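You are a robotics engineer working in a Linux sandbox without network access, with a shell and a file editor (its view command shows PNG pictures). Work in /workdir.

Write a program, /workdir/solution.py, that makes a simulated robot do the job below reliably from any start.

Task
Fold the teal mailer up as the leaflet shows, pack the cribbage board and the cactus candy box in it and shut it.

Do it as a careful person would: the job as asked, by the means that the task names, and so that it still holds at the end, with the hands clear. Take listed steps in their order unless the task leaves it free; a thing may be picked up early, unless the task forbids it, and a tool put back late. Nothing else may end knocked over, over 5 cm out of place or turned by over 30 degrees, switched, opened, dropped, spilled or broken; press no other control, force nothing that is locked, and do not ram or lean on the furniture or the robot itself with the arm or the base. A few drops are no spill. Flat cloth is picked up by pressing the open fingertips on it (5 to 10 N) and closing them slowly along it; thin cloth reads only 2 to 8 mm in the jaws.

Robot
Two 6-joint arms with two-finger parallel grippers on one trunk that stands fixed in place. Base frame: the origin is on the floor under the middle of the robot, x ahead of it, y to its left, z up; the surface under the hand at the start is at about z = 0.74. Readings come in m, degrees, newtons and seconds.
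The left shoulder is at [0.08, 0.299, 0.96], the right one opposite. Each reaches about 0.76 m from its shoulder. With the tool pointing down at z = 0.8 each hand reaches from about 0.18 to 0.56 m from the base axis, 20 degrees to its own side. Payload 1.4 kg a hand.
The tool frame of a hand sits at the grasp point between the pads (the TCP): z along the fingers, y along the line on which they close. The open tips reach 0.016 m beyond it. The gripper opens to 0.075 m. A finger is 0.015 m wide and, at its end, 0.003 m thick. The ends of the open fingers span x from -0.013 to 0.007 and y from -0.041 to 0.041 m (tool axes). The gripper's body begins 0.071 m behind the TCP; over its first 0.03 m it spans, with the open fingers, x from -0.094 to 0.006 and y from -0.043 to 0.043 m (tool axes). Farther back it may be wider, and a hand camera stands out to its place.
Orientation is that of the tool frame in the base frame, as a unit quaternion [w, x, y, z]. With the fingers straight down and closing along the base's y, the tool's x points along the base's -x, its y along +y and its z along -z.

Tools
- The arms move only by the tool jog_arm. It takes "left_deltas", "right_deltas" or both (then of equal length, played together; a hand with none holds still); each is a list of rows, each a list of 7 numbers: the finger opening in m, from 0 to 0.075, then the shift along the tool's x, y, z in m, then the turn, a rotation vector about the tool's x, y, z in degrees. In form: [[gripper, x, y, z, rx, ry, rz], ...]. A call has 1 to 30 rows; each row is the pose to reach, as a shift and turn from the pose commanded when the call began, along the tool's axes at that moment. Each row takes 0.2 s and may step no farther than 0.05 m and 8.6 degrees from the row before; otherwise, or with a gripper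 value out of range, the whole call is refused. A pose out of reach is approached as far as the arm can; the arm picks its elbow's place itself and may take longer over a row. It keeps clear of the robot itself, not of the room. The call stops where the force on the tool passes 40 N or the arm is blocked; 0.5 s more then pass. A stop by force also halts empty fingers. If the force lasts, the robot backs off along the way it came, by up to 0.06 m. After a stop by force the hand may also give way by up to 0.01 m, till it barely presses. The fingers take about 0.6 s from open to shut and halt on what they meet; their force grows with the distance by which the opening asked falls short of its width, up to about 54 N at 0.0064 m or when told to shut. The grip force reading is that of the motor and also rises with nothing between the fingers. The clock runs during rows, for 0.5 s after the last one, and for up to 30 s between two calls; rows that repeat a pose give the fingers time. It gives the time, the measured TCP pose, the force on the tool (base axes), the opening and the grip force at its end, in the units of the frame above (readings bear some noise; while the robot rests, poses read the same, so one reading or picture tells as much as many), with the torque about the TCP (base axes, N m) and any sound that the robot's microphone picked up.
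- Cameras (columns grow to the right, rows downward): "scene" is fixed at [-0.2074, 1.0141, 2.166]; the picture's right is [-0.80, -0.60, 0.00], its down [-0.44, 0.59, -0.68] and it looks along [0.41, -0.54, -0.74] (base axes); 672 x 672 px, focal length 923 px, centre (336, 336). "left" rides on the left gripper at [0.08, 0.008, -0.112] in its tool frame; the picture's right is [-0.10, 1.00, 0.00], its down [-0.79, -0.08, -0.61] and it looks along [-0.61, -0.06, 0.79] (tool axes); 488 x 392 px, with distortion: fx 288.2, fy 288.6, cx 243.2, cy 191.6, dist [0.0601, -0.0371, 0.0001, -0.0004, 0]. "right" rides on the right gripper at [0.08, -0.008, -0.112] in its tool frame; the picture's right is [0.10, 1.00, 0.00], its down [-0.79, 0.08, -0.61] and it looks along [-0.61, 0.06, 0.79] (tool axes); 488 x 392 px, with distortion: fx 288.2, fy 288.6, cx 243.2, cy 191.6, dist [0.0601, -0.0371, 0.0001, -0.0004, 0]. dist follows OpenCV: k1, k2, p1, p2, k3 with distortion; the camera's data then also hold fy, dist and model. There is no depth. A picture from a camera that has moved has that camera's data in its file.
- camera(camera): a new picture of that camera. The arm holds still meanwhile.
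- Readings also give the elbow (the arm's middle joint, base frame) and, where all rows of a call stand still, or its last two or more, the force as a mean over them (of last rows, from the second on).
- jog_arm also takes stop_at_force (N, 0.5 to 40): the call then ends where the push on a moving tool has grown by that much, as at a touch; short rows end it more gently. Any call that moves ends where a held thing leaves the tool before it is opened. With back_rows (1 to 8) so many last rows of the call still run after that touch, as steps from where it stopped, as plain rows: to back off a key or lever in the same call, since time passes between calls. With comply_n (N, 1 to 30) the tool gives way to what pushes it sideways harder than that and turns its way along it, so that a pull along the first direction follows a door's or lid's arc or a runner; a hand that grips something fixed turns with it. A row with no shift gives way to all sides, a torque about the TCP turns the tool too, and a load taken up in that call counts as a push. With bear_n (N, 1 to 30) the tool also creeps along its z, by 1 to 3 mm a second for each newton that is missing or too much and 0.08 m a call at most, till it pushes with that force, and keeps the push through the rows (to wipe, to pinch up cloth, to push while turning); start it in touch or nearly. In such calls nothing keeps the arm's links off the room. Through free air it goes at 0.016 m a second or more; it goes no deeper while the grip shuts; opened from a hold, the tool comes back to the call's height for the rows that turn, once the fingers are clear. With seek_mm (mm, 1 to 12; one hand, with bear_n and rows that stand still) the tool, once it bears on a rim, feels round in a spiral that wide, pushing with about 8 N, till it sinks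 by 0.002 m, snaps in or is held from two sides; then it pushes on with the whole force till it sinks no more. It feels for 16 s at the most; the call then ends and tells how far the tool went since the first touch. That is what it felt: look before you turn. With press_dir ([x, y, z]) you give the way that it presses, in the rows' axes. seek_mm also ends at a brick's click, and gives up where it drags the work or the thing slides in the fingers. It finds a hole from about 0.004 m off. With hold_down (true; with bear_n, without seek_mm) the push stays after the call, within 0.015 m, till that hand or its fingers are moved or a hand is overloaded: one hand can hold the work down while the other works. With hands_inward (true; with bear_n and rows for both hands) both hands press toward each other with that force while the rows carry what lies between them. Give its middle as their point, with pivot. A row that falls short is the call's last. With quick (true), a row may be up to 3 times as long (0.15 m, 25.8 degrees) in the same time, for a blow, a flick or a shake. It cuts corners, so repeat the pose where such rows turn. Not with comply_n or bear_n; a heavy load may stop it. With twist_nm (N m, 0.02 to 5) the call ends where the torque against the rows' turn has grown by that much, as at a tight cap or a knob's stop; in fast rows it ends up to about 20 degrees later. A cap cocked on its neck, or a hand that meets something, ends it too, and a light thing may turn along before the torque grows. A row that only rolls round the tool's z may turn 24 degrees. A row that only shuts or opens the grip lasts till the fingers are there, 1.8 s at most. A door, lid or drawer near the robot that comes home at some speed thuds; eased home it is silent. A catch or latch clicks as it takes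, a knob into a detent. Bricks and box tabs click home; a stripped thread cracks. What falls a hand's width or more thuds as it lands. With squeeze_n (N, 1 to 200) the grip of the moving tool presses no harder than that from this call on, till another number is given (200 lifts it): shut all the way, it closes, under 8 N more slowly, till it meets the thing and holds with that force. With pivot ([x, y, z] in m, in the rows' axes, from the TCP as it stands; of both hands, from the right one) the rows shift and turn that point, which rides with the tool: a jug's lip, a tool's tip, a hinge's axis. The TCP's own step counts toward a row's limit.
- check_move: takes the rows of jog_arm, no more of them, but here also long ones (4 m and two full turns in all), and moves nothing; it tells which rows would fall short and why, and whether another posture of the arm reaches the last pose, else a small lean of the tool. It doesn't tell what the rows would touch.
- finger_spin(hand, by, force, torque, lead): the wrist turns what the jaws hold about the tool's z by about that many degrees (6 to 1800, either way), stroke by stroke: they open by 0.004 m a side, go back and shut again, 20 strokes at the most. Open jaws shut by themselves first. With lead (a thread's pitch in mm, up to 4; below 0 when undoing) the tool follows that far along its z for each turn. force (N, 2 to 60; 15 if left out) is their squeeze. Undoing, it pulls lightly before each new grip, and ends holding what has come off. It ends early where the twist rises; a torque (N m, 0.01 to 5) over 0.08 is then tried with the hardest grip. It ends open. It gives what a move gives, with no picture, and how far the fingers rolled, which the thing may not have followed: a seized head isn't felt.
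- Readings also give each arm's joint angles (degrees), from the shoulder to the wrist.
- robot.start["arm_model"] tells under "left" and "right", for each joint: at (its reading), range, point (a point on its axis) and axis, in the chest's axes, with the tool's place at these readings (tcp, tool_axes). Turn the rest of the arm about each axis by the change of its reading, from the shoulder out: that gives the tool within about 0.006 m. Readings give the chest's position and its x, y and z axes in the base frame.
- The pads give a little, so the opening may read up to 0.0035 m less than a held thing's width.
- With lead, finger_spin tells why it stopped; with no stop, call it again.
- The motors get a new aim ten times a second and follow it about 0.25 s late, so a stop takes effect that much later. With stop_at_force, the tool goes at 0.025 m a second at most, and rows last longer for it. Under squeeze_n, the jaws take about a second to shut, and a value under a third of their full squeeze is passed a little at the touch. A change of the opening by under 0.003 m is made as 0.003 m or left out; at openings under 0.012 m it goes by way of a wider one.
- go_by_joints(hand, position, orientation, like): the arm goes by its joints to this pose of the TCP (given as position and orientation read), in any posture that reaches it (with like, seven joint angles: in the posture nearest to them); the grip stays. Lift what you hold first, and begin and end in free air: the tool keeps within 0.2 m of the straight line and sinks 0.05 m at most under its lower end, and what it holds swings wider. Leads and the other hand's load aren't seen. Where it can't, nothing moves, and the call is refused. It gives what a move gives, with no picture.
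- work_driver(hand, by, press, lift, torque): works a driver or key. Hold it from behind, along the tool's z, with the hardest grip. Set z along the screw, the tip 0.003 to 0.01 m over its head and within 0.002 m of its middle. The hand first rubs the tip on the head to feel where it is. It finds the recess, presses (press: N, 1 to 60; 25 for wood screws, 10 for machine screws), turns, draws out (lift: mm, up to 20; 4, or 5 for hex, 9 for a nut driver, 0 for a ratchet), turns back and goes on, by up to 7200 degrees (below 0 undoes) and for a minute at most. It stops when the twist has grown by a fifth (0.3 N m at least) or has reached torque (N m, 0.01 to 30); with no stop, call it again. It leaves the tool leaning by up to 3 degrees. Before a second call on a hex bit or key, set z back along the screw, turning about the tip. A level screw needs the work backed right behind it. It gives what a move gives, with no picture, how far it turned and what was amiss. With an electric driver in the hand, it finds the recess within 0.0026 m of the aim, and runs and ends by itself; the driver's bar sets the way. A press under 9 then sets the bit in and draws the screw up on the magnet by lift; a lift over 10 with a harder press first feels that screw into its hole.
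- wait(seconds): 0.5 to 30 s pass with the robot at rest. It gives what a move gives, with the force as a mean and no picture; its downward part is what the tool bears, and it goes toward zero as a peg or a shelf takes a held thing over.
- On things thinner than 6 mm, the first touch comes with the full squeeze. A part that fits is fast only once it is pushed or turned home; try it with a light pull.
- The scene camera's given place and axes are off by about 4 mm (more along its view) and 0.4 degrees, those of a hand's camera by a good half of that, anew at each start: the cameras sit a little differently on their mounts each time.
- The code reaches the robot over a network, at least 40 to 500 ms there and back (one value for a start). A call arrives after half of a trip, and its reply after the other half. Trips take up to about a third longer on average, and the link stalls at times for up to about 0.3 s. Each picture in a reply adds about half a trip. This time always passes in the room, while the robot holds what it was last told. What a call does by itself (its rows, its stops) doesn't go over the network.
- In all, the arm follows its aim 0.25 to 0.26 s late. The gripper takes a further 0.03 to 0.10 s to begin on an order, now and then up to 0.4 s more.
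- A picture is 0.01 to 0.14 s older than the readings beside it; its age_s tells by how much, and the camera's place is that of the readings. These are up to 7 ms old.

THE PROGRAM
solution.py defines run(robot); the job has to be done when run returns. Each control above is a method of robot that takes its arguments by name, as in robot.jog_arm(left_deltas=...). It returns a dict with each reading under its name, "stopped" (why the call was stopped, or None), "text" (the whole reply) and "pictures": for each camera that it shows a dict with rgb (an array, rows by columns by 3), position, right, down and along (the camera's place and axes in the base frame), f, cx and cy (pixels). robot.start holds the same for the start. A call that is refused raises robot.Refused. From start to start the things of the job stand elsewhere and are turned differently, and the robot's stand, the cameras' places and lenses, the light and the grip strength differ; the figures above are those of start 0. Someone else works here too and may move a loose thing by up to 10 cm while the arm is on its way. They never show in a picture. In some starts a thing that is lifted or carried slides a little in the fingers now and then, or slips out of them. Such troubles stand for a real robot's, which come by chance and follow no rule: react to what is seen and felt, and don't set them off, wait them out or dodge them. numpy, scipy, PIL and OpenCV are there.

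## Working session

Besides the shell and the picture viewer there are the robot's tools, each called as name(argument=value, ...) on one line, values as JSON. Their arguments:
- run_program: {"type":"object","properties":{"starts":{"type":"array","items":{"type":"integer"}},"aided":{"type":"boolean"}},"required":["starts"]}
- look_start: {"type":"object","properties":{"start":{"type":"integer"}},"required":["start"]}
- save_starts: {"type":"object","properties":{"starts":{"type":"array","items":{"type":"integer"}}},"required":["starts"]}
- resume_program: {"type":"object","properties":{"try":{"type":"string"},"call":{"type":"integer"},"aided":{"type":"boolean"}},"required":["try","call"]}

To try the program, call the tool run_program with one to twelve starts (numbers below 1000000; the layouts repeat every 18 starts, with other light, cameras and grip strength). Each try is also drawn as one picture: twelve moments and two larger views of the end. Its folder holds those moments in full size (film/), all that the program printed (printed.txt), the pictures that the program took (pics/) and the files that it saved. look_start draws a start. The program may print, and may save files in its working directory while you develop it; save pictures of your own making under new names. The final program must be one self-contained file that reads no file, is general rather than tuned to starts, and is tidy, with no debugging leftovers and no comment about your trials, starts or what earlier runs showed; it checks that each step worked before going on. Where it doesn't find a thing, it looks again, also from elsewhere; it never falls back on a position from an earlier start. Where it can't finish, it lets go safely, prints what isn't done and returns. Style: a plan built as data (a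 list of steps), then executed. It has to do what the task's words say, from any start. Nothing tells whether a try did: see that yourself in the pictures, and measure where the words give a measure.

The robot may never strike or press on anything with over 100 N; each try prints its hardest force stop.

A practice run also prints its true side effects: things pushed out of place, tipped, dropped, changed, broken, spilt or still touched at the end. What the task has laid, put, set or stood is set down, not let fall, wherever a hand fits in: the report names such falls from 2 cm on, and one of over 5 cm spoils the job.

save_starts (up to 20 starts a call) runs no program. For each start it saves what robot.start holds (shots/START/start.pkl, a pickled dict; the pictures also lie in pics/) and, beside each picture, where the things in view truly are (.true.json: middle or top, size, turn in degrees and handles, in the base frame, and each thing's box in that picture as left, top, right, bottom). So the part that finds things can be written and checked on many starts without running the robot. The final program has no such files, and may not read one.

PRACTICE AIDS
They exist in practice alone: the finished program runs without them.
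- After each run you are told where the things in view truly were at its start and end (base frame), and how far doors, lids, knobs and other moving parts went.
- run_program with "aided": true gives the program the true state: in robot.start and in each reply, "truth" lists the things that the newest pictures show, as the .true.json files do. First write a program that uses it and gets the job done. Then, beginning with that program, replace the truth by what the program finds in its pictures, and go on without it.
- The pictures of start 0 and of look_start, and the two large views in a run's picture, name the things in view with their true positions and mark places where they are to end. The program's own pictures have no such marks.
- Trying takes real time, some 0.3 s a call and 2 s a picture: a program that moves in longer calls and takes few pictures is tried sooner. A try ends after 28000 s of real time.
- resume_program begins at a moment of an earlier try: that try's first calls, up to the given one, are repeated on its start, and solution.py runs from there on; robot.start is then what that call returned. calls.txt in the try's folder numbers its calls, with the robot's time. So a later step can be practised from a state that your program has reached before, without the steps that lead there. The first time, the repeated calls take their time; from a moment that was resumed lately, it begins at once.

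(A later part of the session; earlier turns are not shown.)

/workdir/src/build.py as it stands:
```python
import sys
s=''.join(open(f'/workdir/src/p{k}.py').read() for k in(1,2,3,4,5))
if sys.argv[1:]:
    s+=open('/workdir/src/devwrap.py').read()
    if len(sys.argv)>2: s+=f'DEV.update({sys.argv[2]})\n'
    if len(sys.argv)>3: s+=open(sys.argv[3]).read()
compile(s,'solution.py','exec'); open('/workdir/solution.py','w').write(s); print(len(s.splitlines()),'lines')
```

```bash
cd /workdir && head -480 src/p4.py
```

```text
# --------------------------------------------------------------------------------------------------- finding the things

NO_FORCE = np.zeros(3)
ASIDE = 335


def rest(hand):
    hand.travel(rest_pose(hand), base=ROOM)


def outlooks(hand):
    """Poses from which a hand's camera sees its half of the table."""
    return [put((x, -310 * hand.side, TABLE + 190), aim(-camera * hand.side, lean))
            for x, camera, lean in ((330, 110, 0), (430, 180, -20), (290, 180, 0), (330, 250, 0), (330, 65, 0))]


def look_around(job, search, hands):
    """Takes pictures from more and more places until `search` finds in them what it seeks."""
    views = []
    for stops in zip(*map(outlooks, hands)):
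        for hand, pose in zip(hands, stops):
            hand.travel(pose, base=ROOM)
        views += [job.view(hand) for hand in (*hands, None)]
        if search(views):
            return True
    return False


def survey(job):
    """Finds the mailer, the table's edges, the leaflet's stand and the items."""
    first = [job.view(hand) for hand in (None, job.left, job.right)]
    job.find_mailer(first, anywhere=True)

    def search(views):
        if len(views) < 6 or not (job.take_in(*views) or job.find_mailer(views, anywhere=True)):
            return False
        views = first + views
        cameras = [job.estimate.camera(view) for view in views]
        job.room.measure(views, cameras)
        for view, camera in zip(views, cameras):
            view.table = job.room.table_in(view, camera)
        return all([job.find_item(item, views) for item in job.items.values()])

    if look_around(job, search, (job.left, job.right)):
        job.done.add('survey')


def seek(job, item):
    """Finds an item that is no longer where it was."""
    hands = job.hands[item.side], job.hands[-item.side]
    if not job.find_item(item, [job.view(hand) for hand in (*hands, None)]):
        if not look_around(job, lambda views: job.find_item(item, views), hands):
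            raise Trouble(f'the {item.name} is not to be seen')


# ----------------------------------------------------------------------------------------------------- moving the items

UPRIGHT = (0, 0), (-8, 0), (8, 0)
SLANTED = *UPRIGHT, (0, -8), (0, 8), (0, -14), (0, 14), (-16, 0), (16, 0), (-24, 0), (24, 0), (33, 0), (42, 0)


def best_grasp(job, item, leans):
    """The strain and the pose, in the item's frame, of the best way to take it across its width."""
    hand, results = job.hands[item.side], []
    for heading in (0, 180):
        for along, across in leans:
            point = max(along - 20, 0), 0, 3 + abs(along) / 8 + abs(across) / 2
            pose = lying(0, 0, heading, 0) @ put(point, aim(0, along, across))
            stages = [[(hand, drawn_back(pose, back), NO_FORCE)] for back in (0, 40, 85)]
            results.append((job.strain(item.pose, stages) + (along / 60) ** 2 + (across / 25) ** 2, pose))
    return min(results, key=lambda result: result[0])


def approach(job, item, choose):
    """Brings a hand near the pose that `choose` gives in the item's frame and makes sure that the item is there."""
    for _ in range(4):
        hand, pose, before = job.hands[item.side], choose(), item.pose
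        hand.travel(drawn_back(pose, 85), 75, before)
        if not job.find_item(item, [job.view(hand)], item.floor):
            seek(job, item)
        elif (apart(before, item.pose) < (25, 15)).all():
            return hand, pose
    raise Trouble(f'the {item.name} is not where it seemed to be')


def check_held(hand, item):
    if abs(hand.opening - item.size[1]) > 5:
        hand.load = None
        hand.go(gap=item.size[1] + 9)
        hand.go(drawn_back(hand.goal(), 70))
        seek(hand.job, item)
        raise Trouble(f'the {item.name} is not in the hand')


def pick_up(job, item, choose):
    """Takes an item; returns the hand and its pose in the item's frame."""
    hand, grasp = approach(job, item, choose)
    hand.go([drawn_back(grasp, 45), drawn_back(grasp, 25)], base=item.pose)
    hand.go(grasp, base=item.pose, speed=10, learn=False)
    hand.go(gap=item.size[1] - 10, hold=4)
    check_held(hand, item)
    hand.load = item, grasp
    hand.go(shift(35 * Z) @ grasp, base=item.pose, speed=15)
    check_held(hand, item)
    return hand, grasp


def set_down(hand, pose):
    """Lowers the item in the hand to that pose in the room and lets go."""
    item, grasp = hand.load
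    hand.go(shift(12 * Z) @ pose @ grasp, base=ROOM, speed=20)
    check_held(hand, item)
    hand.go(shift(-2 * Z) @ pose @ grasp, base=ROOM, speed=5, learn=False)
    hand.go(gap=item.size[1] + 9, hold=3)
    item.place, item.floor, hand.load = place_of(pose), pose[2, 3], None
    hand.go(drawn_back(pose @ grasp, 85), base=ROOM)


def pull_in(job, item):
    """Draws an item that lies too far off to be grasped nearer, with a fingertip on its top."""
    def choose():
        hand = job.hands[item.side]
        inward = unit(apply(inv(item.pose), hand.arm.points[0]) * (1, 1, 0))
        spot = np.r_[np.clip(inward[:2] * (150, 8), (-35, -8), (35, 8)), item.size[2]]
        camera = np.degrees(np.arctan2(inward[1], inward[0]))
        aims = [aim(camera + way, *lean * inward[:2]) for lean in (30, 38, 45, 52, 57) for way in (-90, 90)]
        return min((touch(spot, each, -Z) for each in aims),
                   key=lambda pose: job.strain(item.pose, [[(hand, pose, -6 * Z)]]) + .3 * pose[2, 2])

    hand, pose = approach(job, item, choose)
    pose = item.pose @ pose
    way = unit((np.array([380, -430 * hand.side, 0]) - pose[:3, 3]) * (1, 1, 0))
    hand.contact = np.zeros(3)
    hand.go(shift(15 * Z) @ pose, 0, base=ROOM, hold=3)
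    hand.go(pose, force=-6 * Z, base=ROOM, speed=5)
    hand.go([pose, shift(150 * way) @ pose], force=3 * way - 6 * Z, base=ROOM, speed=12)
    hand.go(force=-3 * Z, base=ROOM, hold=0)
    hand.go(shift(60 * Z) @ hand.at(), force=NO_FORCE, base=ROOM)
    item.place[:2] += 150 * way[:2]
    seek(job, item)


def parking_place(job, item, hand, grasp):
    """A free place beside the room that the mailer needs, where a hand can set an item down with that grasp."""
    room, rim = job.room, block(*np.outer(item.size[:2] + (0, 40), (-.5, 0, .5)), [0])
    blank = apply(job.box, np.insert(OUTLINE[::2, 1:3], 2, 0, 1))
    others = [other for other in job.items.values() if other is not item]

    def crowding(place):
        points = apply(lying(*place), rim)
        margins = [points[:, 0].min() - room.front, room.left - points[:, 1].max(), points[:, 1].min() - room.right,
                   abs(points[:, 1]).min() - ASIDE + 20, room.stand_distance(points).min() - 60,
                   cdist(points, blank).min(), *(other.distance(points).min() for other in others)]
        return shortfall(np.array(margins) / 25) + norm((place - (340, -410 * hand.side, 0)) / (400, 400, 200)) ** 2

    def cost(option):
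        place, pose = option
        stages = [[(hand, drawn_back(grasp, back), NO_FORCE)] for back in (0, 85)]
        return crowding(place) + job.strain(pose, stages) + apart(pose, item.pose)[1] / 1000

    places = sorted(block(range(300, 490, 30), -hand.side * np.arange(370, 520, 20), (0, -30, 30)), key=crowding)
    return min(((place, lying(*place + heading * Z)) for place in places[:30] for heading in (0, 180)), key=cost)[1]


def is_aside(job, item):
    if item.packed or item.place is None:
        return item.packed
    return abs(apply(item.pose, item.shape[0])[:, 1]).min() > ASIDE and best_grasp(job, item, UPRIGHT)[0] < .3


def put_aside(job, item):
    if best_grasp(job, item, SLANTED)[0] > 1.5:
        return pull_in(job, item)
    hand, grasp = pick_up(job, item, lambda: best_grasp(job, item, SLANTED)[1])
    target = parking_place(job, item, hand, grasp)
    hand.travel(shift(35 * Z) @ grasp, base=target)
    set_down(hand, target)
    if not job.find_item(item, [job.view(hand)]):
        seek(job, item)


def pack(job, item):
    """Lays an item in the middle of the mailer, on what is in it already."""
    release(job)
    if best_grasp(job, item, UPRIGHT)[0] > 1:
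        return put_aside(job, item)
    floor = CARD + sum(other.size[2] for other in job.items.values() if other.packed)
    hand, grasp = pick_up(job, item, lambda: best_grasp(job, item, UPRIGHT)[1])
    tilt = frame(turn(X, 9), (0, 3, floor + item.size[1] / 2 * np.sin(rad(9))))
    inside = min((tilt @ lying(0, 0, heading, 0) for heading in (0, 180)),
                 key=lambda pose: -hand.side * (pose @ grasp)[0, 0])
    hand.travel(shift((hand.side * 205, -35, 35 - floor)) @ inside @ grasp)
    hand.go([shift((hand.side * x, -35, z - floor)) @ inside @ grasp for x, z in ((195, 85), (160, 100))])
    check_held(hand, item)
    hand.look()
    hand.go(shift((0, -13, 90 - floor)) @ inside @ grasp)
    set_down(hand, job.box @ inside)
    job.estimate.move_box(4, 2)
    view = job.view(hand)
    job.take_in(view)
    hand.go(shift((hand.side * 150, -35, 20)) @ hand.goal())
    rest(hand)
    if not job.find_item(item, [view], TABLE + floor):
        seek(job, item)


# ---------------------------------------------------------------------------------------------------- sliding the blank

def blank_way(job, goal):
    """Places through which the blank can slide to `goal` without meeting the stand or the items."""
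    start, rim = place_of(job.box), np.insert(OUTLINE[::3, 1:3], 2, 0, 1)
    goal = np.r_[goal[:2], start[2] + wrap(goal[2] - start[2])]

    def way(via):
        return np.concatenate([np.linspace(a, b, 2 + int((abs(b - a) / (15, 15, 5)).max()))[1:]
                               for a, b in ((start, via), (via, goal))])

    def cost(places):
        points = np.array([apply(lying(*place), rim) for place in places])
        gaps = [job.room.stand_distance(points) - 10, *(item.distance(points) for item in job.items.values())]
        astray = places[:, 0] - np.clip(places[:, 0], min(start[0], goal[0]) - 20, max(start[0], 460))
        crowding = sum(shortfall(gap.min(1) / np.clip(gap[-1].min(), 5, 20)) for gap in gaps)
        return len(places) + 20 * crowding + astray @ astray / 200

    detours = job.random.normal(0, (50, 50, abs(goal[2] - start[2]) / 2), (80, 3)) * np.linspace(0, 1.5, 80)[:, None]
    return np.r_[[start], min(map(way, (start + goal) / 2 + detours), key=cost)]


def sliding_lean(hand, points):
    """A hand that slides the blank leans toward its shoulder, the more the farther it reaches."""
    inward = (hand.arm.points[0] - points)[..., :2]
    return unit(inward) * np.clip((norm(inward, axis=-1, keepdims=True) - 420) / 4, 0, 30)


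def sliding_spots(job, way):
    """The spots of the blank on which the two hands can press for most of the way, and that part of the way."""
    grid = block(range(-195, 200, 26), range(-39, 260, 26), [CARD])
    spots = grid[np.min([outside(panel, grid) for name, panel in PANELS.items() if 'front' not in name], 0) < -12]
    tracks = np.array([apply(lying(*place), spots) for place in way])
    free = (tracks[..., 0] > job.room.front + 25) & (job.room.stand_distance(tracks) > 110)
    reaches = [norm((tracks - hand.arm.points[0])[..., :2], axis=2) for hand in (job.left, job.right)]
    nearest = [282 + job.room.berth - 2.8 * sliding_lean(hand, tracks)[..., 0] for hand in (job.left, job.right)]
    left, right = (free & (reach > 220) & (reach < 540) & (tracks[..., 0] > x) for reach, x in zip(reaches, nearest))
    fits = left[:, :, None] & right[:, None] & (tracks[:, :, None, 1] - tracks[:, None, :, 1] > 190)
    counts = np.cumprod(fits, 0).sum(0)
    balance = np.minimum(cdist(spots, spots), 280) - norm(spots[:, None] + spots - 80 * Y, axis=2) / 2
    stretch = np.add.outer(*(np.maximum(reach[0] - 420, 0) for reach in reaches))
    pair = np.unravel_index((counts + (balance - stretch) / 300).argmax(), counts.shape)
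    if counts[pair] < 2:
        raise Trouble('the blank is out of reach')
    return dict(zip((job.left, job.right), spots[list(pair)])), way[:counts[pair]]


def slide_blank(job):
    """Slides the blank with two fingertips toward the place where its front wall is lifted."""
    spots, way = sliding_spots(job, blank_way(job, pinch_place(job)))

    def at(hand, place, height=0):
        point = apply(lying(*place), spots[hand] + height * Z)
        return put(point, aim(180 + 10 * hand.side, *sliding_lean(hand, point)))

    def pushes(hand):
        steps = np.diff([at(hand, place)[:3, 3] for place in way], axis=0)
        return np.r_[steps[:1], steps] / np.maximum(norm(np.r_[steps[:1], steps], axis=1), 3)[:, None] * 3.6 - 6 * Z

    for hand in spots:
        if hand.gap:
            rest(hand)
    for hand in spots:
        hand.contact = np.zeros(3)
        hand.travel(at(hand, way[0], 50), 0, ROOM)
    for hand in spots:
        hand.look(needed=True)
    way = way + np.outer(np.linspace(1, 0, len(way)), (place_of(job.box) - way[0] + 180) % 360 - 180)
    job.send(*(hand.plan(at(hand, way[0], 5), base=ROOM) for hand in spots))
    job.send(*(hand.plan(at(hand, way[0]), force=-6 * Z, base=ROOM, speed=5) for hand in spots))
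    spots = {hand: np.r_[hand.point()[:2], CARD] for hand in spots}
    job.send(*(hand.plan([at(hand, place) for place in way], force=pushes(hand), base=ROOM, rows=2) for hand in spots))
    job.send(*(hand.plan(hand.at(), force=-6 * Z, base=ROOM, hold=0) for hand in spots))
    was, now = (np.array(points)[:, :2] @ (1, 1j) for points in
                (list(spots.values()), [hand.at()[:3, 3] for hand in spots]))
    spin = unit(np.diff(now) / np.diff(was))[0]
    middle = now.mean() - spin * was.mean()
    job.estimate.move_box(10, 4, (middle.real, middle.imag, np.angle(spin, deg=True)))
    job.send(*(hand.plan(shift(70 * Z) @ hand.at(), force=NO_FORCE, base=ROOM) for hand in spots))
    job.inspect((job.left, job.right, None), {})


# --------------------------------------------------------------------------------------------------- holding the mailer

class Grip(namedtuple('Grip', 'crease x height lean camera')):
    """A way to hold the mailer, by a wall or its ear, with the fingers on its faces."""

    def at(self, angle):
        """The hand's pose when the wall stands at that angle."""
        way = 1 if self.crease == 'back' else -1
        hinge = frame(turn(X, way * (angle - 90)), (0, way * HALF_WIDTH, CARD / 2))
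        return hinge @ put((self.x, 0, self.height), aim(self.camera, self.lean))


def wall_grip(side, x, height, lean):
    return Grip('front', side * x, height, side * lean, 90 - 90 * side)


def ear_grip(side):
    return Grip('back', side * 109, 37, side * 30, 90 + 90 * side)


def take_hold(hand, grip):
    job = hand.job

    def angle():
        return np.clip(job.angles[grip.crease] + 6 * (grip.crease == 'back'), 58, 90)

    hand.contact = np.zeros(3)
    hand.travel(drawn_back(grip.at(angle()), 65), 30)
    hand.look(needed=True)
    hand.go(drawn_back(grip.at(angle()), 50))
    hand.go(grip.at(angle()), speed=18)
    hand.go(gap=0, hold=3)
    hand.grip, hand.bend = grip, angle()
    hand.contact = apply(inv(grip.at(90)), (np.clip(grip.x, -40, 40), grip.at(90)[1, 3], 0))
    if not 1 < hand.opening < 4.5:
        raise Trouble(f'the {hand.name} hand has missed the {grip.crease} wall')


def bent(hand, angle):
    """The pose in which a hand has the wall that it holds at that angle."""
    return hand.grip.at(angle) @ inv(hand.grip.at(hand.bend)) @ hand.goal()


def carry(hand, place):
    """Slides the mailer to a place by the wall in the hand, which ends upright."""
    job, start = hand.job, hand.job.box
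    end = lying(*place, start[2, 3])
    hand.go(force=-1.5 * Z, hold=0)
    hand.go([blend(start, end, t) @ bent(hand, (1 - t) * hand.bend + t * 90) for t in (.25, .5, .75, 1)],
            base=ROOM, speed=14, rate=4)
    hand.bend = 90
    job.estimate.move_box(6, 3, place)
    if hand.grip.crease not in job.estimate.fixed:
        job.estimate.expect(hand.grip.crease, 90, 4)
    hand.look()


def let_go(hand):
    job, crease = hand.job, hand.grip.crease
    if hand.force.any():
        hand.go(force=NO_FORCE, hold=0)
    hand.go(gap=30, hold=2)
    hand.grip = None
    hand.go(drawn_back(hand.goal(), 70))
    job.estimate.move_box(3, 1.5)
    if crease not in job.estimate.fixed:
        job.estimate.expect(crease, 80, 8)


def release(job, stages=(), usual=(350, 20, -90)):
    """Leaves the mailer standing free at a place that suits those stages."""
    for hand in job.hands.values():
        if hand.grip:
            carry(hand, job.best_place(usual, [[(hand, hand.goal(), NO_FORCE)], *stages], [(0, -HALF_WIDTH)]))
            let_go(hand)
            hand.look()
            rest(hand)


def station(holder, grip, usual, keys, supports=()):
    """Has one hand hold the mailer down at a place that suits the other hand's key poses and forces."""
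    job, held = holder.job, (holder, grip.at(90), -5 * Z)
    if holder.grip != grip:
        release(job, [[held], [(holder, drawn_back(grip.at(80), 65), NO_FORCE)]])
        take_hold(holder, grip)
    stages = [[held, (holder.other, *key)] for key in keys]
    carry(holder, job.best_place(usual, stages, [(0, -HALF_WIDTH), *supports]))
    holder.go(force=-5 * Z, hold=0)


def tilted(pose, degrees):
    """A pose that rides with the mailer when that is tipped about the left or right edge of its base."""
    edge, tip = np.sign(degrees) * HALF_LENGTH * X, turn(Y, degrees)
    return frame(tip, edge - tip @ edge) @ pose


def pushing(angles, name, x, y, orientation, force):
    """The pose and the force with which the shut fingertips push on a spot of a panel's outer face."""
    normal = panel_frame(angles, name)[:3, 2]
    return touch(on_panel(angles, name, x, y), orientation, normal), force * normal


def lifting(angles, name, edge, inward, reach, orientation, force):
    """The same for fingers that lie under a panel's edge, their tips `reach` beyond it."""
    axes, along = panel_frame(angles, name)[:3, :3], orientation[:, 2]
    point = on_panel(angles, name, *edge) + reach * (along if along @ axes[:, 2] < 0 else axes @ inward)
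    return touch(point, orientation, axes[:, 2]), force * axes[:, 2]


def follow(hand, keys, gap=None, **options):
    """Moves a hand through key poses, each with its force."""
    hand.go([pose for pose, _ in keys], gap, [force for _, force in keys], **options)


def outcomes(crease, expected, doubt, others):
    return [{crease: (expected, doubt)}, *({crease: (angle, 10)} for angle in others)]


# -------------------------------------------------------------------------------------------------- front and back wall

PINCH_X = -25


def heel(gap):
    """The outer face of the finger that stands on the base."""
    return (gap / 2 + 3) * Y


def on_heel(y, roll, gap, height=CARD, lean=0):
    return put((PINCH_X, y, height), aim(180, lean, roll), heel(gap))


def pinch_place(job):
    stages = [[(job.left, on_heel(-40, roll, 60), -19 * Z)] for roll in (-22, 0, 40)]
    return job.best_place((378, 60, -66), stages, [(PINCH_X, -RIM - 8)])


def is_in_place(job):
    angle = job.angles['front']
    return angle > 45 or (apart(job.box, lying(*pinch_place(job))) < ((18, 6) if angle < 5 else (45, 12))).all()


def roll_up(hand, y, rolls, gaps, lean):
    """Rolls the hand about the finger on the base while the jaws close, so that the other finger lifts the wall."""
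    hand.contact = heel(gaps[0])
    for part in np.linspace(0, 1, 7)[1:].reshape(3, 2):
        widths = np.interp(part, (0, 1), gaps)
        hand.go([on_heel(y - 4 * t, np.interp(t, (0, 1), rolls), width + 2, lean=lean * t)
                 for t, width in zip(part, widths)], widths, torque=-400 * X, rate=2.5)
    y = hand.point(heel(gaps[1] + 2))[1]
    hand.go(on_heel(y, rolls[1] - 22, gaps[1] + 2), force=-8 * Z, torque=NO_FORCE, hold=0)
    hand.go(on_heel(y + 2, rolls[1] - 22, 75), 75, hold=2)
    hand.go(on_heel(y + 4, 0, 75, CARD + 8), force=NO_FORCE)


def stand_on_base(hand, behind, force):
    y = behind + 3 - HALF_WIDTH
    hand.contact = heel(75)
    hand.go(on_heel(y, -1, 75, CARD + 4), 75)
    hand.go(on_heel(y, -1, 75), force=-force * Z, speed=5, hold=0)
    return y


def over_front_wall(job):
    """Brings the left hand over the front wall, unless it is there."""
    hand, above = job.left, on_heel(-37, -1, 75, 30)
    if (apart(hand.goal(), above) > (35, 10)).any():
        if job.right.point()[0] < 200:
            rest(job.right)
        hand.travel(shift(30 * Z) @ above, 75)
        hand.look(needed=True)
        hand.go(above)
        hand.look(needed=True)
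    return hand


def pinch_flat_wall(hand):
    """One finger pushes against the flat wall's edge, while the other stands on the base."""
    def at_edge(y, z):
        return put((PINCH_X, y - RIM, z), aim(180, 0, -4), hand.contact)

    hand.contact = -37.5 * Y
    hand.go(at_edge(-6, 5), 75)
    hand.look()
    hand.go(at_edge(-6, -1), force=-2 * Z, speed=5, hold=0)
    hand.go(at_edge(9, -1), force=(0, 2, -2), speed=5)
    y, hand.contact = hand.point(heel(75))[1], 28 * Y
    hand.go(on_heel(y, -2.3, 75), force=-19 * Z, hold=0)
    hand.go(force=(0, 5, -19), hold=0)
    hand.go(on_heel(y, -2.3, 75), 69, hold=2)
```

```bash
cd /workdir && tail -n +481 src/p4.py
```

```text
    roll_up(hand, y - 2, (-2.3, 28), (69, 61), 0)
    hand.job.estimate.move_box(0, 0, place_of(hand.job.box @ shift(6 * Y)))


def pinch_front_wall(job):
    """Lifts the front wall by its edge. Each stroke leaves it higher; after one that slips, the next is firmer."""
    hand = over_front_wall(job)
    angle, push = job.angles['front'], 6 if job.firmly else 3
    if angle < (11 if job.firmly else 5):
        pinch_flat_wall(hand)
    else:
        y, gap = stand_on_base(hand, 8 + push, 18), WALL * np.cos(rad(angle)) + 6
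        hand.go(force=(0, push, -18), hold=0)
        hand.go(on_heel(y - 1, -1, gap + 2), gap, hold=3)
        roll_up(hand, y - 2, (0, 40), (gap, gap - 11), -8)
    job.estimate.move_box(4, 2)
    job.inspect((hand, job.right), {'front': (angle + 11, 9)})
    job.firmly = job.angles['front'] < angle + 2.5 and not job.firmly


def raise_front_wall(job):
    """Shuts the jaws on the slanting front wall, which turns it upright."""
    hand = over_front_wall(job)
    y, gap = stand_on_base(hand, 7, 15), WALL * np.cos(rad(job.angles['front'])) + 7
    hand.go(on_heel(y, -1, gap), gap, hold=2)
    for part in np.linspace(0, 1, 7)[1:].reshape(3, 2):
        hand.go([on_heel(4.5 - HALF_WIDTH, 2 + 8 * t, gap * (1 - t) + 3) for t in part], gap * (1 - part),
                speed=3, hold=2)
    crease, hand.contact = np.array([PINCH_X, -HALF_WIDTH, CARD / 2]), np.zeros(3)
    hand.go(put(crease, aim(180, 0, 21), 3 * Z), force=-10 * Z, torque=-400 * X, rate=2.5)
    hand.go(put(crease, aim(180), 3 * Z), force=-5 * Z, torque=NO_FORCE, rate=2.5)
    hand.go(gap=30, hold=3)
    hand.go(put(crease + 80 * Z, aim(180)), force=NO_FORCE)
    job.estimate.move_box(8, 3, place_of(job.box @ shift(5 * Y)))
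    job.inspect((hand, job.right), *outcomes('front', 58, 8, [35]))


def overbend(hand, grip, usual, top, stages, supports=(), **options):
    """Bends a wall far beyond upright and waits, so that it springs back no farther than nearly upright."""
    job = hand.job
    release(job)
    take_hold(hand, grip)
    stages = [*stages, *([(hand, grip.at(angle), NO_FORCE)] for angle in (90, top))]
    carry(hand, job.best_place(usual, stages, [(0, -HALF_WIDTH), *supports]))
    poses = [bent(hand, angle) for angle in (85, *np.linspace(90, top, 5)[1:])]
    hand.go(poses[1:], rate=4, **options)
    job.wait(12)
    hand.go(poses[-2::-1], force=NO_FORCE, torque=NO_FORCE, rate=4)
    let_go(hand)
    job.estimate.move_box(5, 3)
    job.inspect((hand, hand.other), *outcomes(grip.crease, 81, 6, [60]))


def back_wall_keys():
    """The left fingertip's way from under the tuck flap, down the lid, to the back wall's outer face."""
    keys = []
    for k, (back, lid, y, force) in enumerate([(25, 12, 0, .5), (42, 18, 0, .5), (58, 16, 195, 1), (70, 10, 150, 1),
                                               (80, 5, 103, 2.5), (102, 0, 103, 2.5)], 1):
        angles, t = {'back': back, 'lid': lid}, min(1, k / 4)
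        orientation = aim(290 - 28 * t, 6 * t - 57, 34 * t - 18)
        pose, push = (pushing(angles, 'lid' if y > RIM else 'back', -60, y, orientation, force) if y else
                      lifting(angles, 'flap', (-72.6, 224), X, 26, orientation, force))
        keys.append((shift(3 * Z) @ pose, push))
    return keys


def beside_flap(x, z, y=228):
    return touch((x, y, z), aim(290, -57, -18), -Z)


def back_wall_stages(job):
    keys = [(beside_flap(-110, 4), NO_FORCE), (beside_flap(-48, 4), NO_FORCE), *back_wall_keys()[1::2]]
    return [[(job.right, wall_grip(1, 30, 5, 0).at(90), -22 * Z), (job.left, *key)] for key in keys]


def set_front_wall(job):
    overbend(job.left, wall_grip(-1, 30, 19.5, 14), (375, 60, -68), 143, back_wall_stages(job), [(30, -HALF_WIDTH)],
             force=-2 * Z, torque=-150 * X)


def raise_back_wall(job):
    """One hand tips the blank, then presses its base down, while the other gets under the lid and sweeps it up."""
    left, right, keys = job.left, job.right, back_wall_keys()
    left.contact = np.zeros(3)
    left.travel(beside_flap(-190, 70, 215), 0)
    take_hold(right, wall_grip(1, 30, 22, 0))
    carry(right, job.best_place((375, 60, -68), back_wall_stages(job), [(30, -HALF_WIDTH)]))
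    left.look()
    held = right.goal()
    if job.angles['back'] < 15:
        job.send(right.plan(tilted(held, 11), rate=3), left.plan(beside_flap(-110, 30)))
        left.go([beside_flap(-95, 4), beside_flap(-48, 4)], speed=15)
        right.go(tilted(held, 1), rate=3)
        job.estimate.move_box(4, 2, place_of(job.box @ lying(5, 0, -1, 0)))
    else:
        left.go([beside_flap(-110, 4), beside_flap(-48, 4)], speed=15)
    right.contact, right.grip = -18 * Y, None
    right.go(put((30, -33, 14), aim(0, 0, -2), right.contact), 30, hold=2)
    right.go(put((30, -33, CARD), aim(0, 0, -2), right.contact), speed=6, hold=0, learn=False)
    right.go(force=-22 * Z, hold=0)
    follow(left, keys, speed=15)
    job.wait(4)
    away = [frame(keys[-1][0][:3, :3], point) for point in ((-62, 76, 52), (-150, 135, 80))]
    left.go(away, force=NO_FORCE, speed=20)
    right.go([put(right.point() + step, aim(0, 0, -2)) for step in ((0, -4, 10), (0, -10, 85))], 40, NO_FORCE)
    job.estimate.move_box(6, 3)
    job.estimate.expect('front', 82, 6)
    job.estimate.expect('lid', 0, 2)
    job.inspect((right, left, None), *outcomes('back', 52, 8, [0, 25]))
    rest(right)


def set_back_wall(job):
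    overbend(job.left, ear_grip(-1), (380, 20, -90), 143, [])


# ------------------------------------------------------------------------------------------------------- ears and wings

def between(angle, angles, values):
    return [np.interp(angle, angles, column) for column in np.transpose(values)]


def fold_in(hand, name, key, grip, usual, top, seconds):
    """Pushes an ear or a wing far beyond its place and waits there. `key` gives pose and force for each angle."""
    job, hand.contact = hand.job, np.zeros(3)
    start = min(job.angles[name], 60) - 20
    station(hand.other, grip, usual, [(drawn_back(key(start)[0], 60), NO_FORCE), *map(key, (start, 62, 110, top))])
    hand.travel(drawn_back(key(start)[0], 70), 0)
    hand.look(needed=True)
    hand.go([drawn_back(key(start)[0], 45), key(start)[0]], speed=20)
    job.estimate.expect(name, 60, 40)
    for part in np.array_split(np.linspace(start + 20, top, 10), 3):
        follow(hand, [key(angle) for angle in part], speed=10)
    job.wait(seconds)
    hand.go([key(angle)[0] for angle in (125, 100, 75)] + [drawn_back(key(70)[0], 70)], force=NO_FORCE, speed=15)
    job.inspect((hand, hand.other, None), *outcomes(name, 88, 7, [60, 30, 0]))
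    rest(hand)


def holding(side):
    """The grip on the front wall with which the other hand keeps the mailer while that side is worked on."""
    return wall_grip(-1, 55, 32, 33) if side > 0 else wall_grip(1, 40, 40, 35)


def fold_ear(job, side, wall):
    hand, way = job.hands[side], 1 if wall == 'back' else -1
    name = f'{hand.name} {wall} ear'
    aims = {'front': ((340, -10, -28), (320, -26, -10), (312, -36, -2)),
            'back': ((250, -54, 3), (280, -52, -7), (339, -26, -24))}[wall]
    usual = {'right back ear': (350, -40, -98), 'right front ear': (360, -30, -78),
             'left back ear': (380, 50, -92), 'left front ear': (380, 50, -100)}[name]

    def key(angle):
        force = np.interp(angle, (0, 25, 50, 85), (0, 3, 3, 1.5))
        return pushing({**job.angles, name: angle}, name, side * 122, way * (HALF_WIDTH + 22),
                       hand.aim(*between(angle, (-10, 65, 148), aims)), force)

    fold_in(hand, name, key, holding(side), usual, 148, 6)


def fold_wing(job, side):
    hand = job.hands[side]
    name, aims = f'{hand.name} wing', ((226, -35, -7), (264, -39, -15), (268, -42, -36))

    def key(angle):
        lid = np.interp(angle, (-5, 20, 45, 75, 110, 142), (0, 13, 21, 19, 6, -2))
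        return pushing({'back': 90, 'lid': lid, name: angle}, name, side * 119, RIM + 58,
                       hand.aim(*between(angle, (-20, 60, 150), aims)), np.interp(angle, (0, 40, 140), (0, 2.5, 3)))

    usual = (335, -85, -64) if side > 0 else (325, 79, -114)
    fold_in(hand, name, key, wall_grip(-side, 40, 40, 35), usual, 150, 8)


# ------------------------------------------------------------------------------------------------------- the side walls

def side_angles(hand, outer, top, inner):
    return {f'{hand.name} outer': outer, f'{hand.name} top': top, f'{hand.name} inner': inner}


def side_states(hand):
    """How a side flap can be after it has been rolled: with its tab in the slot, sprung back, or fallen."""
    return [side_angles(hand, *state) for state in
            (((90, 3), (75, 10), (105, 10)), ((52, 10), (50, 10), (62, 12)), ((20, 12), (3, 5), (3, 5)))]


def expect_side(hand, *beliefs):
    for crease, belief in side_angles(hand, *beliefs).items():
        hand.job.estimate.expect(crease, *belief)


def look_at_side(hand, *beliefs):
    expect_side(hand, *beliefs)
    hand.job.estimate.move_box(5, 3)
    hand.look()


def under_side(hand, x, z):
    return touch((hand.side * x, -8, z), hand.aim(270, -52, 0), -Z)


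def lifting_side(hand, outer, bow):
    t = np.clip((outer - 30) / 60, 0, 1)
    return lifting(side_angles(hand, outer, bow, bow), f'{hand.name} inner', (hand.side * 219.5, -8), -hand.side * X,
                   25, hand.aim(270, 17 * t - 52, -28 * t), .8)


def rolling_side(hand, angle, lean):
    """The pose and the force of the inner finger on the inner wall, when that is bent by an angle in all."""
    angles, wall = side_angles(hand, 90, angle / 2, angle / 2), f'{hand.name} inner'
    pose = put(on_panel(angles, wall, hand.side * 195, -3, -1.5), hand.aim(270, -lean, -32), hand.side * 26.5 * Y)
    return pose, 1.5 * panel_frame(angles, wall)[:3, 2]


def astride(hand, x, z, lean, gap):
    """The pose with the outer fingertip at x and z, and the other one toward the middle of the mailer."""
    return put((hand.side * x, -3, z), hand.aim(270, -lean, -32), -hand.side * gap / 2 * Y)


def raise_flat_side(hand):
    """The other hand tips the mailer, so that a fingertip gets under the side flap and sweeps it up and over."""
    job, holder = hand.job, hand.other
    hand.travel(under_side(hand, 250, 60), 0)
    hand.look(needed=True)
    held = holder.goal()
    job.send(holder.plan(tilted(held, -7 * hand.side), force=NO_FORCE, rate=3), hand.plan(under_side(hand, 238, 20)))
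    hand.go([under_side(hand, 235, 4), under_side(hand, 197, 4)], speed=15)
    holder.go(held, force=-5 * Z, rate=3)
    expect_side(hand, *[(45, 30)] * 3)
    follow(hand, [lifting_side(hand, outer, min(outer / 5, 11)) for outer in range(15, 91, 15)], speed=15)
    look_at_side(hand, (90, 5), (10, 8), (10, 8))
    hand.contact = hand.side * 26.5 * Y
    hand.go(rolling_side(hand, 30, 35)[0], [50], speed=4, hold=2)
    follow(hand, [rolling_side(hand, *key) for key in ((50, 35), (70, 33), (90, 25))], speed=10)


def raise_bent_side(hand):
    """The outer finger pushes a side flap that has sprung back upright again."""
    start = astride(hand, 102 + 36 / np.tan(rad(hand.job.angles[f'{hand.name} outer'])), 36, 35, 65)
    hand.travel(drawn_back(start, 70), 65)
    hand.look(needed=True)
    expect_side(hand, *[(60, 30)] * 3)
    hand.go([drawn_back(start, 50), start, astride(hand, 90.5, 40, 35, 65)], speed=10)


def hold_for_side(hand):
    """Till one side is locked, the other hand has to keep the back wall upright, or its ear would be in the way."""
    keys = [(under_side(hand, 238, 4), NO_FORCE), lifting_side(hand, 45, 9), lifting_side(hand, 90, 11),
            rolling_side(hand, 70, 33), (astride(hand, 84.5, 12, 0, 0), NO_FORCE)]
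    grip, usual = (ear_grip(-1), (375, 50, -90)) if hand.side > 0 else (holding(hand.side), (380, 30, -95))
    station(hand.other, grip, usual, keys, [(hand.side * 197, -8), (hand.side * HALF_LENGTH, -20)])
    hand.contact = np.zeros(3)


def rock_side(hand):
    """Rocks the double wall between jaws that are just as wide as it is thick, so that its tab finds the slot."""
    for _ in range(4):
        hand.go([astride(hand, 90.5, 20, 0, 13)], [13], speed=3, hold=3)
        hand.go(gap=9.5, hold=5)
        hand.go([astride(hand, 84.5, z, lean, 0) for z, lean in ((20, -4), (16, 4), (12, 0))], speed=3, rate=2)
        if 9.1 < hand.opening < 10.2:
            break
    hand.go(gap=26, hold=2)
    hand.go([shift(75 * Z) @ hand.goal(), shift(75 * Z) @ drawn_back(hand.goal(), 40)])
    hand.job.done.add(('tab seated', hand.side))
    inspect_side(hand)
    rest(hand)


def roll_side(job, side):
    """Rolls a side flap over the ears between the fingers."""
    hand = job.hands[side]
    hold_for_side(hand)
    (raise_flat_side if job.angles[f'{hand.name} outer'] < 30 else raise_bent_side)(hand)
    hand.contact = side * 26.5 * Y
    look_at_side(hand, (90, 5), (60, 20), (35, 20))
    for z, lean in ((40, 15), (28, 6), (20, 0)):
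        hand.go(astride(hand, 90.5, z, lean, 50), [50], -1.5 * Z, speed=10)
    hand.contact, job.sounds = np.zeros(3), ''
    hand.go([astride(hand, 90.5, 20, 0, gap) for gap in (42, 34)], (42, 34), NO_FORCE, speed=3, hold=3)
    look_at_side(hand, (90, 5), (85, 10), (68, 10))
    hand.go([astride(hand, 90.5, 20, 0, gap) for gap in (26, 18)], (26, 18), speed=3, hold=3)
    rock_side(hand)


def seat_tab(job, side):
    """Takes a rolled side wall whose tab stands beside the slot between the fingers again."""
    hand = job.hands[side]
    hold_for_side(hand)
    hand.travel(astride(hand, 84.5, 95, 0, 0), 28)
    hand.look(needed=True)
    hand.go(astride(hand, 84.5, 20, 0, 0), speed=12)
    hand.go(gap=18, hold=3)
    rock_side(hand)


def press_tab(job, side):
    """Presses on the top of a side wall whose tab is in its slot, so that the tab clicks and goes right home."""
    hand = job.hands[side]

    def over(z):
        return put((side * 80, 0, z), hand.aim(180, 0, -20))

    hand.contact = np.zeros(3)
    if side < 0:
        release(job, [[(hand, over(z), -16 * Z)] for z in (68, 110)])
    hand.travel(over(105), 0)
    inspect_side(hand)
    for force in 16, 19:
        if is_rolled(job, side):
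            hand.go(over(80))
            hand.go(over(68), speed=6, hold=0, learn=False)
            hand.go(force=-force * Z, hold=3)
            hand.go(over(110), force=NO_FORCE)
            inspect_side(hand)
    if is_locked(job, side):
        job.done.add(('tab pressed', side))
    else:
        job.done.discard(('tab seated', side))
    rest(hand)


def inspect_side(hand):
    """Notes the click of a tab, and looks at how the side wall stands."""
    job = hand.job
    if 'click' in job.sounds:
        job.sounds, ears = '', {f'{hand.name} {wall} ear': 90 for wall in ('front', 'back')}
        for crease, angle in {**side_angles(hand, 90, 88, 91), **ears, 'front': 89, 'back': 89}.items():
            job.estimate.fix(crease, angle)
    if is_locked(job, hand.side):
        hand.look()
    else:
        job.inspect((hand, hand.other, None), *side_states(hand))


def is_locked(job, side):
    return f'{job.hands[side].name} top' in job.estimate.fixed


def is_seated(job, side):
    return is_locked(job, side) or ('tab seated', side) in job.done


def is_pressed(job, side):
    return ('tab pressed', side) in job.done


def is_rolled(job, side):
    outer, top, inner = (job.angles[crease] for crease in side_angles(job.hands[side], 0, 0, 0))
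    return is_locked(job, side) or outer > 78 and top + inner > 145


# -------------------------------------------------------------------------------------------------------------- the lid

def lid_frame(lid):
    return panel_frame({'back': 90, 'lid': lid}, 'lid')


def flap_point(lid, flap, *point):
    return on_panel({'back': 90, 'lid': lid, 'flap': flap}, 'flap', *point)


def lid_aim(roll, lean):
    return turn(X, roll) @ aim(180, -lean)


def bearing(force, slant):
    """A force downward, slanted toward the back."""
    return -force * turn(X, slant) @ Z


def on_flap(lid, flap, roll):
    return put(flap_point(lid, flap, -30, 247, CARD / 2), lid_aim(roll, 12))


def fork(lid, flap, roll, gap, off=0):
    """The pose with the near fingertip on the tuck flap."""
    return put(flap_point(lid, flap, -10, 249, -off), lid_aim(roll, 10), (0, -gap / 2, 1.2))


def lid_stages(job):
    poses = on_flap(0, 0, 18), on_flap(8, 70, 78), fork(0, 65, 6, 70, 30), fork(12, 134, -11, 28), fork(70, 134, 47, 28)
    return [[(job.left, pose, -3 * Z)] for pose in poses]


def crease_flap(job):
    """Takes the tuck flap by its faces and rolls it forward, bearing down so that the mailer stays."""
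    hand = job.left
    release(job, lid_stages(job), (372, 50, -92))
    lid, flap = job.angles['lid'], job.angles['flap']
    hand.contact = np.zeros(3)
    hand.travel(drawn_back(on_flap(lid, flap, lid + flap + 18), 45), 45)
    hand.look(needed=True)
    hand.go(on_flap(lid, flap, lid + flap + 7))
    hand.go(gap=0, hold=3)
    if not 1 < hand.opening < 4.5:
        raise Trouble('the hand has missed the tuck flap')
    job.estimate.expect('flap', 40, 25)
    hand.go([on_flap(lid, flap, lid + flap) for lid, flap in ((5, 12), (7, 28), (8, 48), (8, 70))],
            force=bearing(3, 10), speed=12, rate=4)
    job.wait(8)
    hand.go([on_flap(4, 52, 56), on_flap(0, 36, 36)], force=NO_FORCE, speed=12, rate=4)

    def far_finger(lid, flap, roll, off=0):
        return put(flap_point(lid, flap, -25, 248, -off), lid_aim(roll, 12), (0, 22, 1.5))

    hand.contact = 22 * Y
    hand.go(gap=26, hold=2)
    hand.go(far_finger(0, 36, 36, 4), [44], speed=6, hold=2)
    hand.go(far_finger(0, 36, 10, 1), rate=4)
    follow(hand, [(far_finger(*key[:3]), bearing(*key[3:])) for key in (
        (11, 42, 8, 3, 5), (18, 52, 10, 4.5, 20), (21, 65, 15, 5, 27), (22, 80, 22, 5.3, 26), (20, 95, 20, 5.5, 24),
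        (18, 108, 16, 5.8, 24))], speed=6)
    job.wait(8)
    hand.go([far_finger(12, 80, 14), far_finger(5, 60, 12, 8), far_finger(5, 60, 12, 35)], force=NO_FORCE, speed=12)
    job.estimate.move_box(3, 1.5)
    job.estimate.expect('lid', 3, 4)
    job.inspect((hand, job.right, None), *outcomes('flap', 64, 8, [40, 15]))


def lid_under_finger(hand):
    """The lid's angle, and the distance from its hinge, where the far fingertip touches it."""
    _, y, z = hand.point(hand.opening / 2 * Y) - (0, HALF_WIDTH, WALL + CARD / 2)
    return np.degrees(np.arctan2(-y, z)) + 1.5, np.hypot(y, z)


def fold_flap_under(hand):
    """The near finger pushes the tuck flap down; then the jaws fold it against the lid."""
    job = hand.job
    hand.contact = -20 * Y
    hand.travel(shift(30 * Z) @ fork(job.angles['lid'], job.angles['flap'], 6, 70, 3), 70)
    hand.look(needed=True)
    lid, flap = min(job.angles['lid'], 55), job.angles['flap']
    hand.go([fork(lid, flap, 6, 70, 10), fork(lid, flap, 6, 70, 3)], speed=8)
    job.estimate.expect('lid', 45, 40)
    job.estimate.expect('flap', 90, 30)
    lid = max(lid, 12)
    for keys in (((max(flap, 88), 18, 66, 3, 12), (max(flap, 106), 14, 60, 3.6, 20)),
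                 ((110, 8, 47, 3.6, 20), (112, 4, 37, 3.5, 20)),
                 ((120, 0, 34, 3, 15), (127, 0, 31, 2.5, 8), (134, 0, 28, 2, 0))):
        follow(hand, [(fork(lid, flap, lid / 2 - 17 + roll, gap), bearing(*force)) for flap, roll, gap, *force in keys],
               [key[2] for key in keys], speed=4, rate=3, hold=3)


def shut_lid(job):
    """Folds the tuck flap under between the fingers, swings it in behind the front wall and presses the lid down."""
    hand = job.left
    release(job)
    fold_flap_under(hand)
    lid = lid_under_finger(hand)[0]
    held = inv(job.box @ lid_frame(lid)) @ hand.at()
    hand.contact = 14 * Y
    while lid < 85 and (short := 69 - lid_under_finger(hand)[0]) > 2:
        before, lid = lid, lid + min(short, 45)
        hand.go([lid_frame(angle) @ held for angle in np.linspace(before, lid, 4)[1:]], force=bearing(3, 18), speed=8)
    spot = apply(hand.goal(), (0, 14, 1.5))
    hand.contact = 30 * Y
    hand.go([put(spot, lid_aim(roll, 10), (0, gap / 2, 1.5)) for roll, gap in ((32, 34), (16, 48), (2, 70))],
            [34, 48, 70], bearing(3, -5), speed=4, rate=3, hold=2)
    job.estimate.move_box(5, 2)
    job.estimate.expect('lid', 67, 7)
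    job.estimate.expect('flap', 105, 7)
    hand.look()
    radius = max(lid_under_finger(hand)[1], 58)
    hand.go([put(apply(lid_frame(lid), (-10, RIM + radius, 0)), lid_aim(0, 10), (0, 35, 1.5)) for lid in (80, 89)],
            force=-4 * Z, speed=6)
    hand.go(force=-12 * Z, hold=3)
    job.wait(3)
    hand.go(shift(80 * Z) @ hand.goal(), force=NO_FORCE, speed=10)
    hand.travel(viewpoint((0, -10, 45), aim(180, -20), 290))
    job.estimate.move_box(4, 2)
    job.inspect((hand, job.right, None), {'back': (91, 1), 'lid': (90, 3), 'flap': (88, 3)},
                {'lid': (62, 10), 'flap': (105, 10)}, *({'lid': (lid, 10), 'flap': (80, 15)} for lid in (10, 40)))
    rest(hand)
```

```bash
cd /workdir && head -30 src/replay.py; cat sm lg; ls runs/126_start100 | head; ls runs/126_start100/pics | wc -l; head -c 1500 runs/126_start104/calls.txt; python3 src/build.py dev "halt=12"
```

```text
import os,sys,glob,pickle
os.environ['OMP_NUM_THREADS']='1'
exec(compile(''.join(open(f'/workdir/src/p{k}.py').read() for k in(1,2,3,4,5)),'/workdir/solution.py','exec'))
_src=open('/workdir/src/devwrap.py').read()
exec(_src.replace('Job.call, Job.send, Job.view, Job.take_in, Job.inspect, Job.find_item, Job.best_place, Job.fit = _call','_ = _call').replace('_print = print\ndef print','def _p'))
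def load(run,pat):
    f=sorted(glob.glob(f'/workdir/runs/{run}/looks/{pat}*.pkl'))[-1]; d=pickle.load(open(f,'rb')); job=_unpack(d['job'],None); vs=[]
    for s in d['views']:
        v=View.__new__(View); v.__dict__.update(s); v.rgb=np.float32(v.rgb); v.hand=v.hand and job.hands[v.hand]; vs.append(v)
    _S['truth']=d['truth']
    return job,vs,d
def draw(view,est=None,mask=None,scale=1):
    im=np.clip(255*(view.rgb/255)**.8,0,255).astype(np.uint8); im[view.hidden]=im[view.hidden]//2+(40,0,0)
    if mask is not None: im[mask]=(0,255,0)
    im=cv2.resize(im,None,fx=scale,fy=scale,interpolation=cv2.INTER_CUBIC)
    if est is not None:
        for p in est.outline(view)[0]: cv2.circle(im,tuple(np.round((p+.5)*scale-.5).astype(int).tolist()),1 if scale>1 else 0,(255,255,0),-1)
    return im
def show(ims,cols=3,h=None):
    h=h or min(i.shape[0] for i in ims); ims=[cv2.resize(i,(i.shape[1]*h//i.shape[0],h),interpolation=cv2.INTER_AREA) for i in ims]
    rows=[np.hstack(ims[k:k+cols]) for k in range(0,len(ims),cols)]; w=max(r.shape[1] for r in rows)
    cv2.imwrite('/workdir/pics/m.png',np.vstack([np.pad(r,((0,0),(0,w-r.shape[1]),(0,0))) for r in rows])[...,::-1])
#!/usr/bin/env python3
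import sys,glob,re
for d in sorted(glob.glob(f'/workdir/runs/{sys.argv[1]}*'),key=lambda d:(d.split('_')[0],int(d.split('start')[1]))):
    L=open(d+'/log.txt').read().splitlines(); out=[]; n=0; last=None; bad=0
    for l in L:
        m=re.match(r'\s+(\d+) ',l)
        if m: n=int(m.group(1))
        if l.startswith('=='):
            name=l[3:].split(' |')[0]; c=re.search(r'call (\d+)',l).group(1)
            sh=''.join(w[0] if w not in('left','right') else w[0].upper() for w in name.replace("lid's",'').split() if w not in('the','in','over','home'))
            out.append(f'{sh}{c}' if sh!=last else f'+{c}'); last=sh
        elif 'TROUBLE' in l: out.append(f'[!{n} {l.split("TROUBLE ")[1][:70]}]')
        elif l.startswith('#   ') and not any(l[4:40] in o for o in out[-1:]): out.append(f'[r!{n} {l[4:70]}]')
        elif 'BAD' in l: out.append(f'b{n}')
        elif "'heard'" in l: out.append('<'+re.search(r"'heard': '([^']*)'",l).group(1)+f'{n}>')
        elif 'Traceback' in l: out.append('CRASH '+L[-3][:150])
    t=[l for l in L if l.startswith('==')][-1]
    print(d.split('/')[-1],re.search(r't=\d+ real=\d+ cpu=\d+',t).group(0),' '.join(out))
#!/bin/bash
# lg RUN [from-call [to-call]] : compact log
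f=$(ls -d /workdir/runs/$1* | tail -1)/log.txt
awk -v a=${2:-0} -v b=${3:-99999} '{ if ($1 ~ /^[0-9]+$/) n=$1; if (n>=a && n<=b) print }' $f | grep -v '^# [a-z]' | sed -E "s/ (lfe|lbe|rfe|rbe|lo|ro)=(89|90|91)( |$)/ /g; s/ (lfe|lbe|rfe|rbe|lo|ro)=(89|90|91)( |$)/ /g; s/ (lt|rt)=8[3-6](\(8[0-9]\))? (li|ri)=9[3-5](\(9[0-9]\))?//g; s/:[0-9]+ \|/ |/; s/-0([] ])/0\1/g; s/^  //" | cut -c1-${W:-190}
calls.txt
film
film.png
pics
printed.txt
solution.py
330
1 0.1 s camera
2 0.3 s camera
3 0.4 s camera
4 6.3 s check_move
5 9.5 s jog_arm
6 9.6 s check_move
7 12.4 s jog_arm
8 12.5 s camera
9 12.6 s camera
10 12.8 s camera
11 13.0 s check_move
12 16.2 s jog_arm
13 16.4 s check_move
14 19.6 s jog_arm
15 19.6 s camera
16 19.8 s camera
17 19.9 s camera
18 28.2 s check_move
19 32.6 s jog_arm
20 32.7 s camera
21 32.9 s check_move
22 34.3 s jog_arm
23 34.4 s check_move
24 35.8 s jog_arm
25 35.9 s check_move
26 37.9 s jog_arm
27 38.0 s check_move
28 39.4 s jog_arm
29 40.1 s check_move
30 41.1 s jog_arm
31 41.2 s check_move
32 42.2 s jog_arm
33 42.3 s check_move
34 43.5 s jog_arm
35 43.6 s check_move
36 45.0 s jog_arm
37 45.1 s check_move
38 46.5 s jog_arm
39 46.6 s check_move
40 47.6 s jog_arm
41 47.7 s check_move
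42 49.0 s jog_arm
43 49.1 s check_move
44 50.1 s jog_arm
45 50.2 s check_move
46 51.4 s jog_arm
47 53.7 s check_move
48 55.1 s jog_arm
49 55.2 s camera
50 55.4 s check_move
51 56.4 s jog_arm
52 56.5 s check_move
53 57.7 s jog_arm
54 57.8 s check_move
55 59.7 s jog_arm
56 59.8 s check_move
57 60.8 s jog_arm
58 61.0 s check_move
59 65.5 s jog_arm
60 65.6 s check_move
61 67.2 s jog_arm
62 67.3 s camera
63 67.4 s camera
64 67.6 s camera
65 71.3 s check_move
66 75.3 s jog_arm
67 75.4 s camera
68 75.7 s check_move
69 76.9 s jog_arm
70 77.0 s camera
71 77.2 s check_move
72 79.0 s jog_arm
73 79.1 s check_move
74 80.5 s jog_arm
75 80.6 s check_move
76 84.4 s jog_arm
77 84.5 s check_move
78 85.5 s jog_arm
79 85.6 s check_move
80 86.8 s jog2458 lines
```

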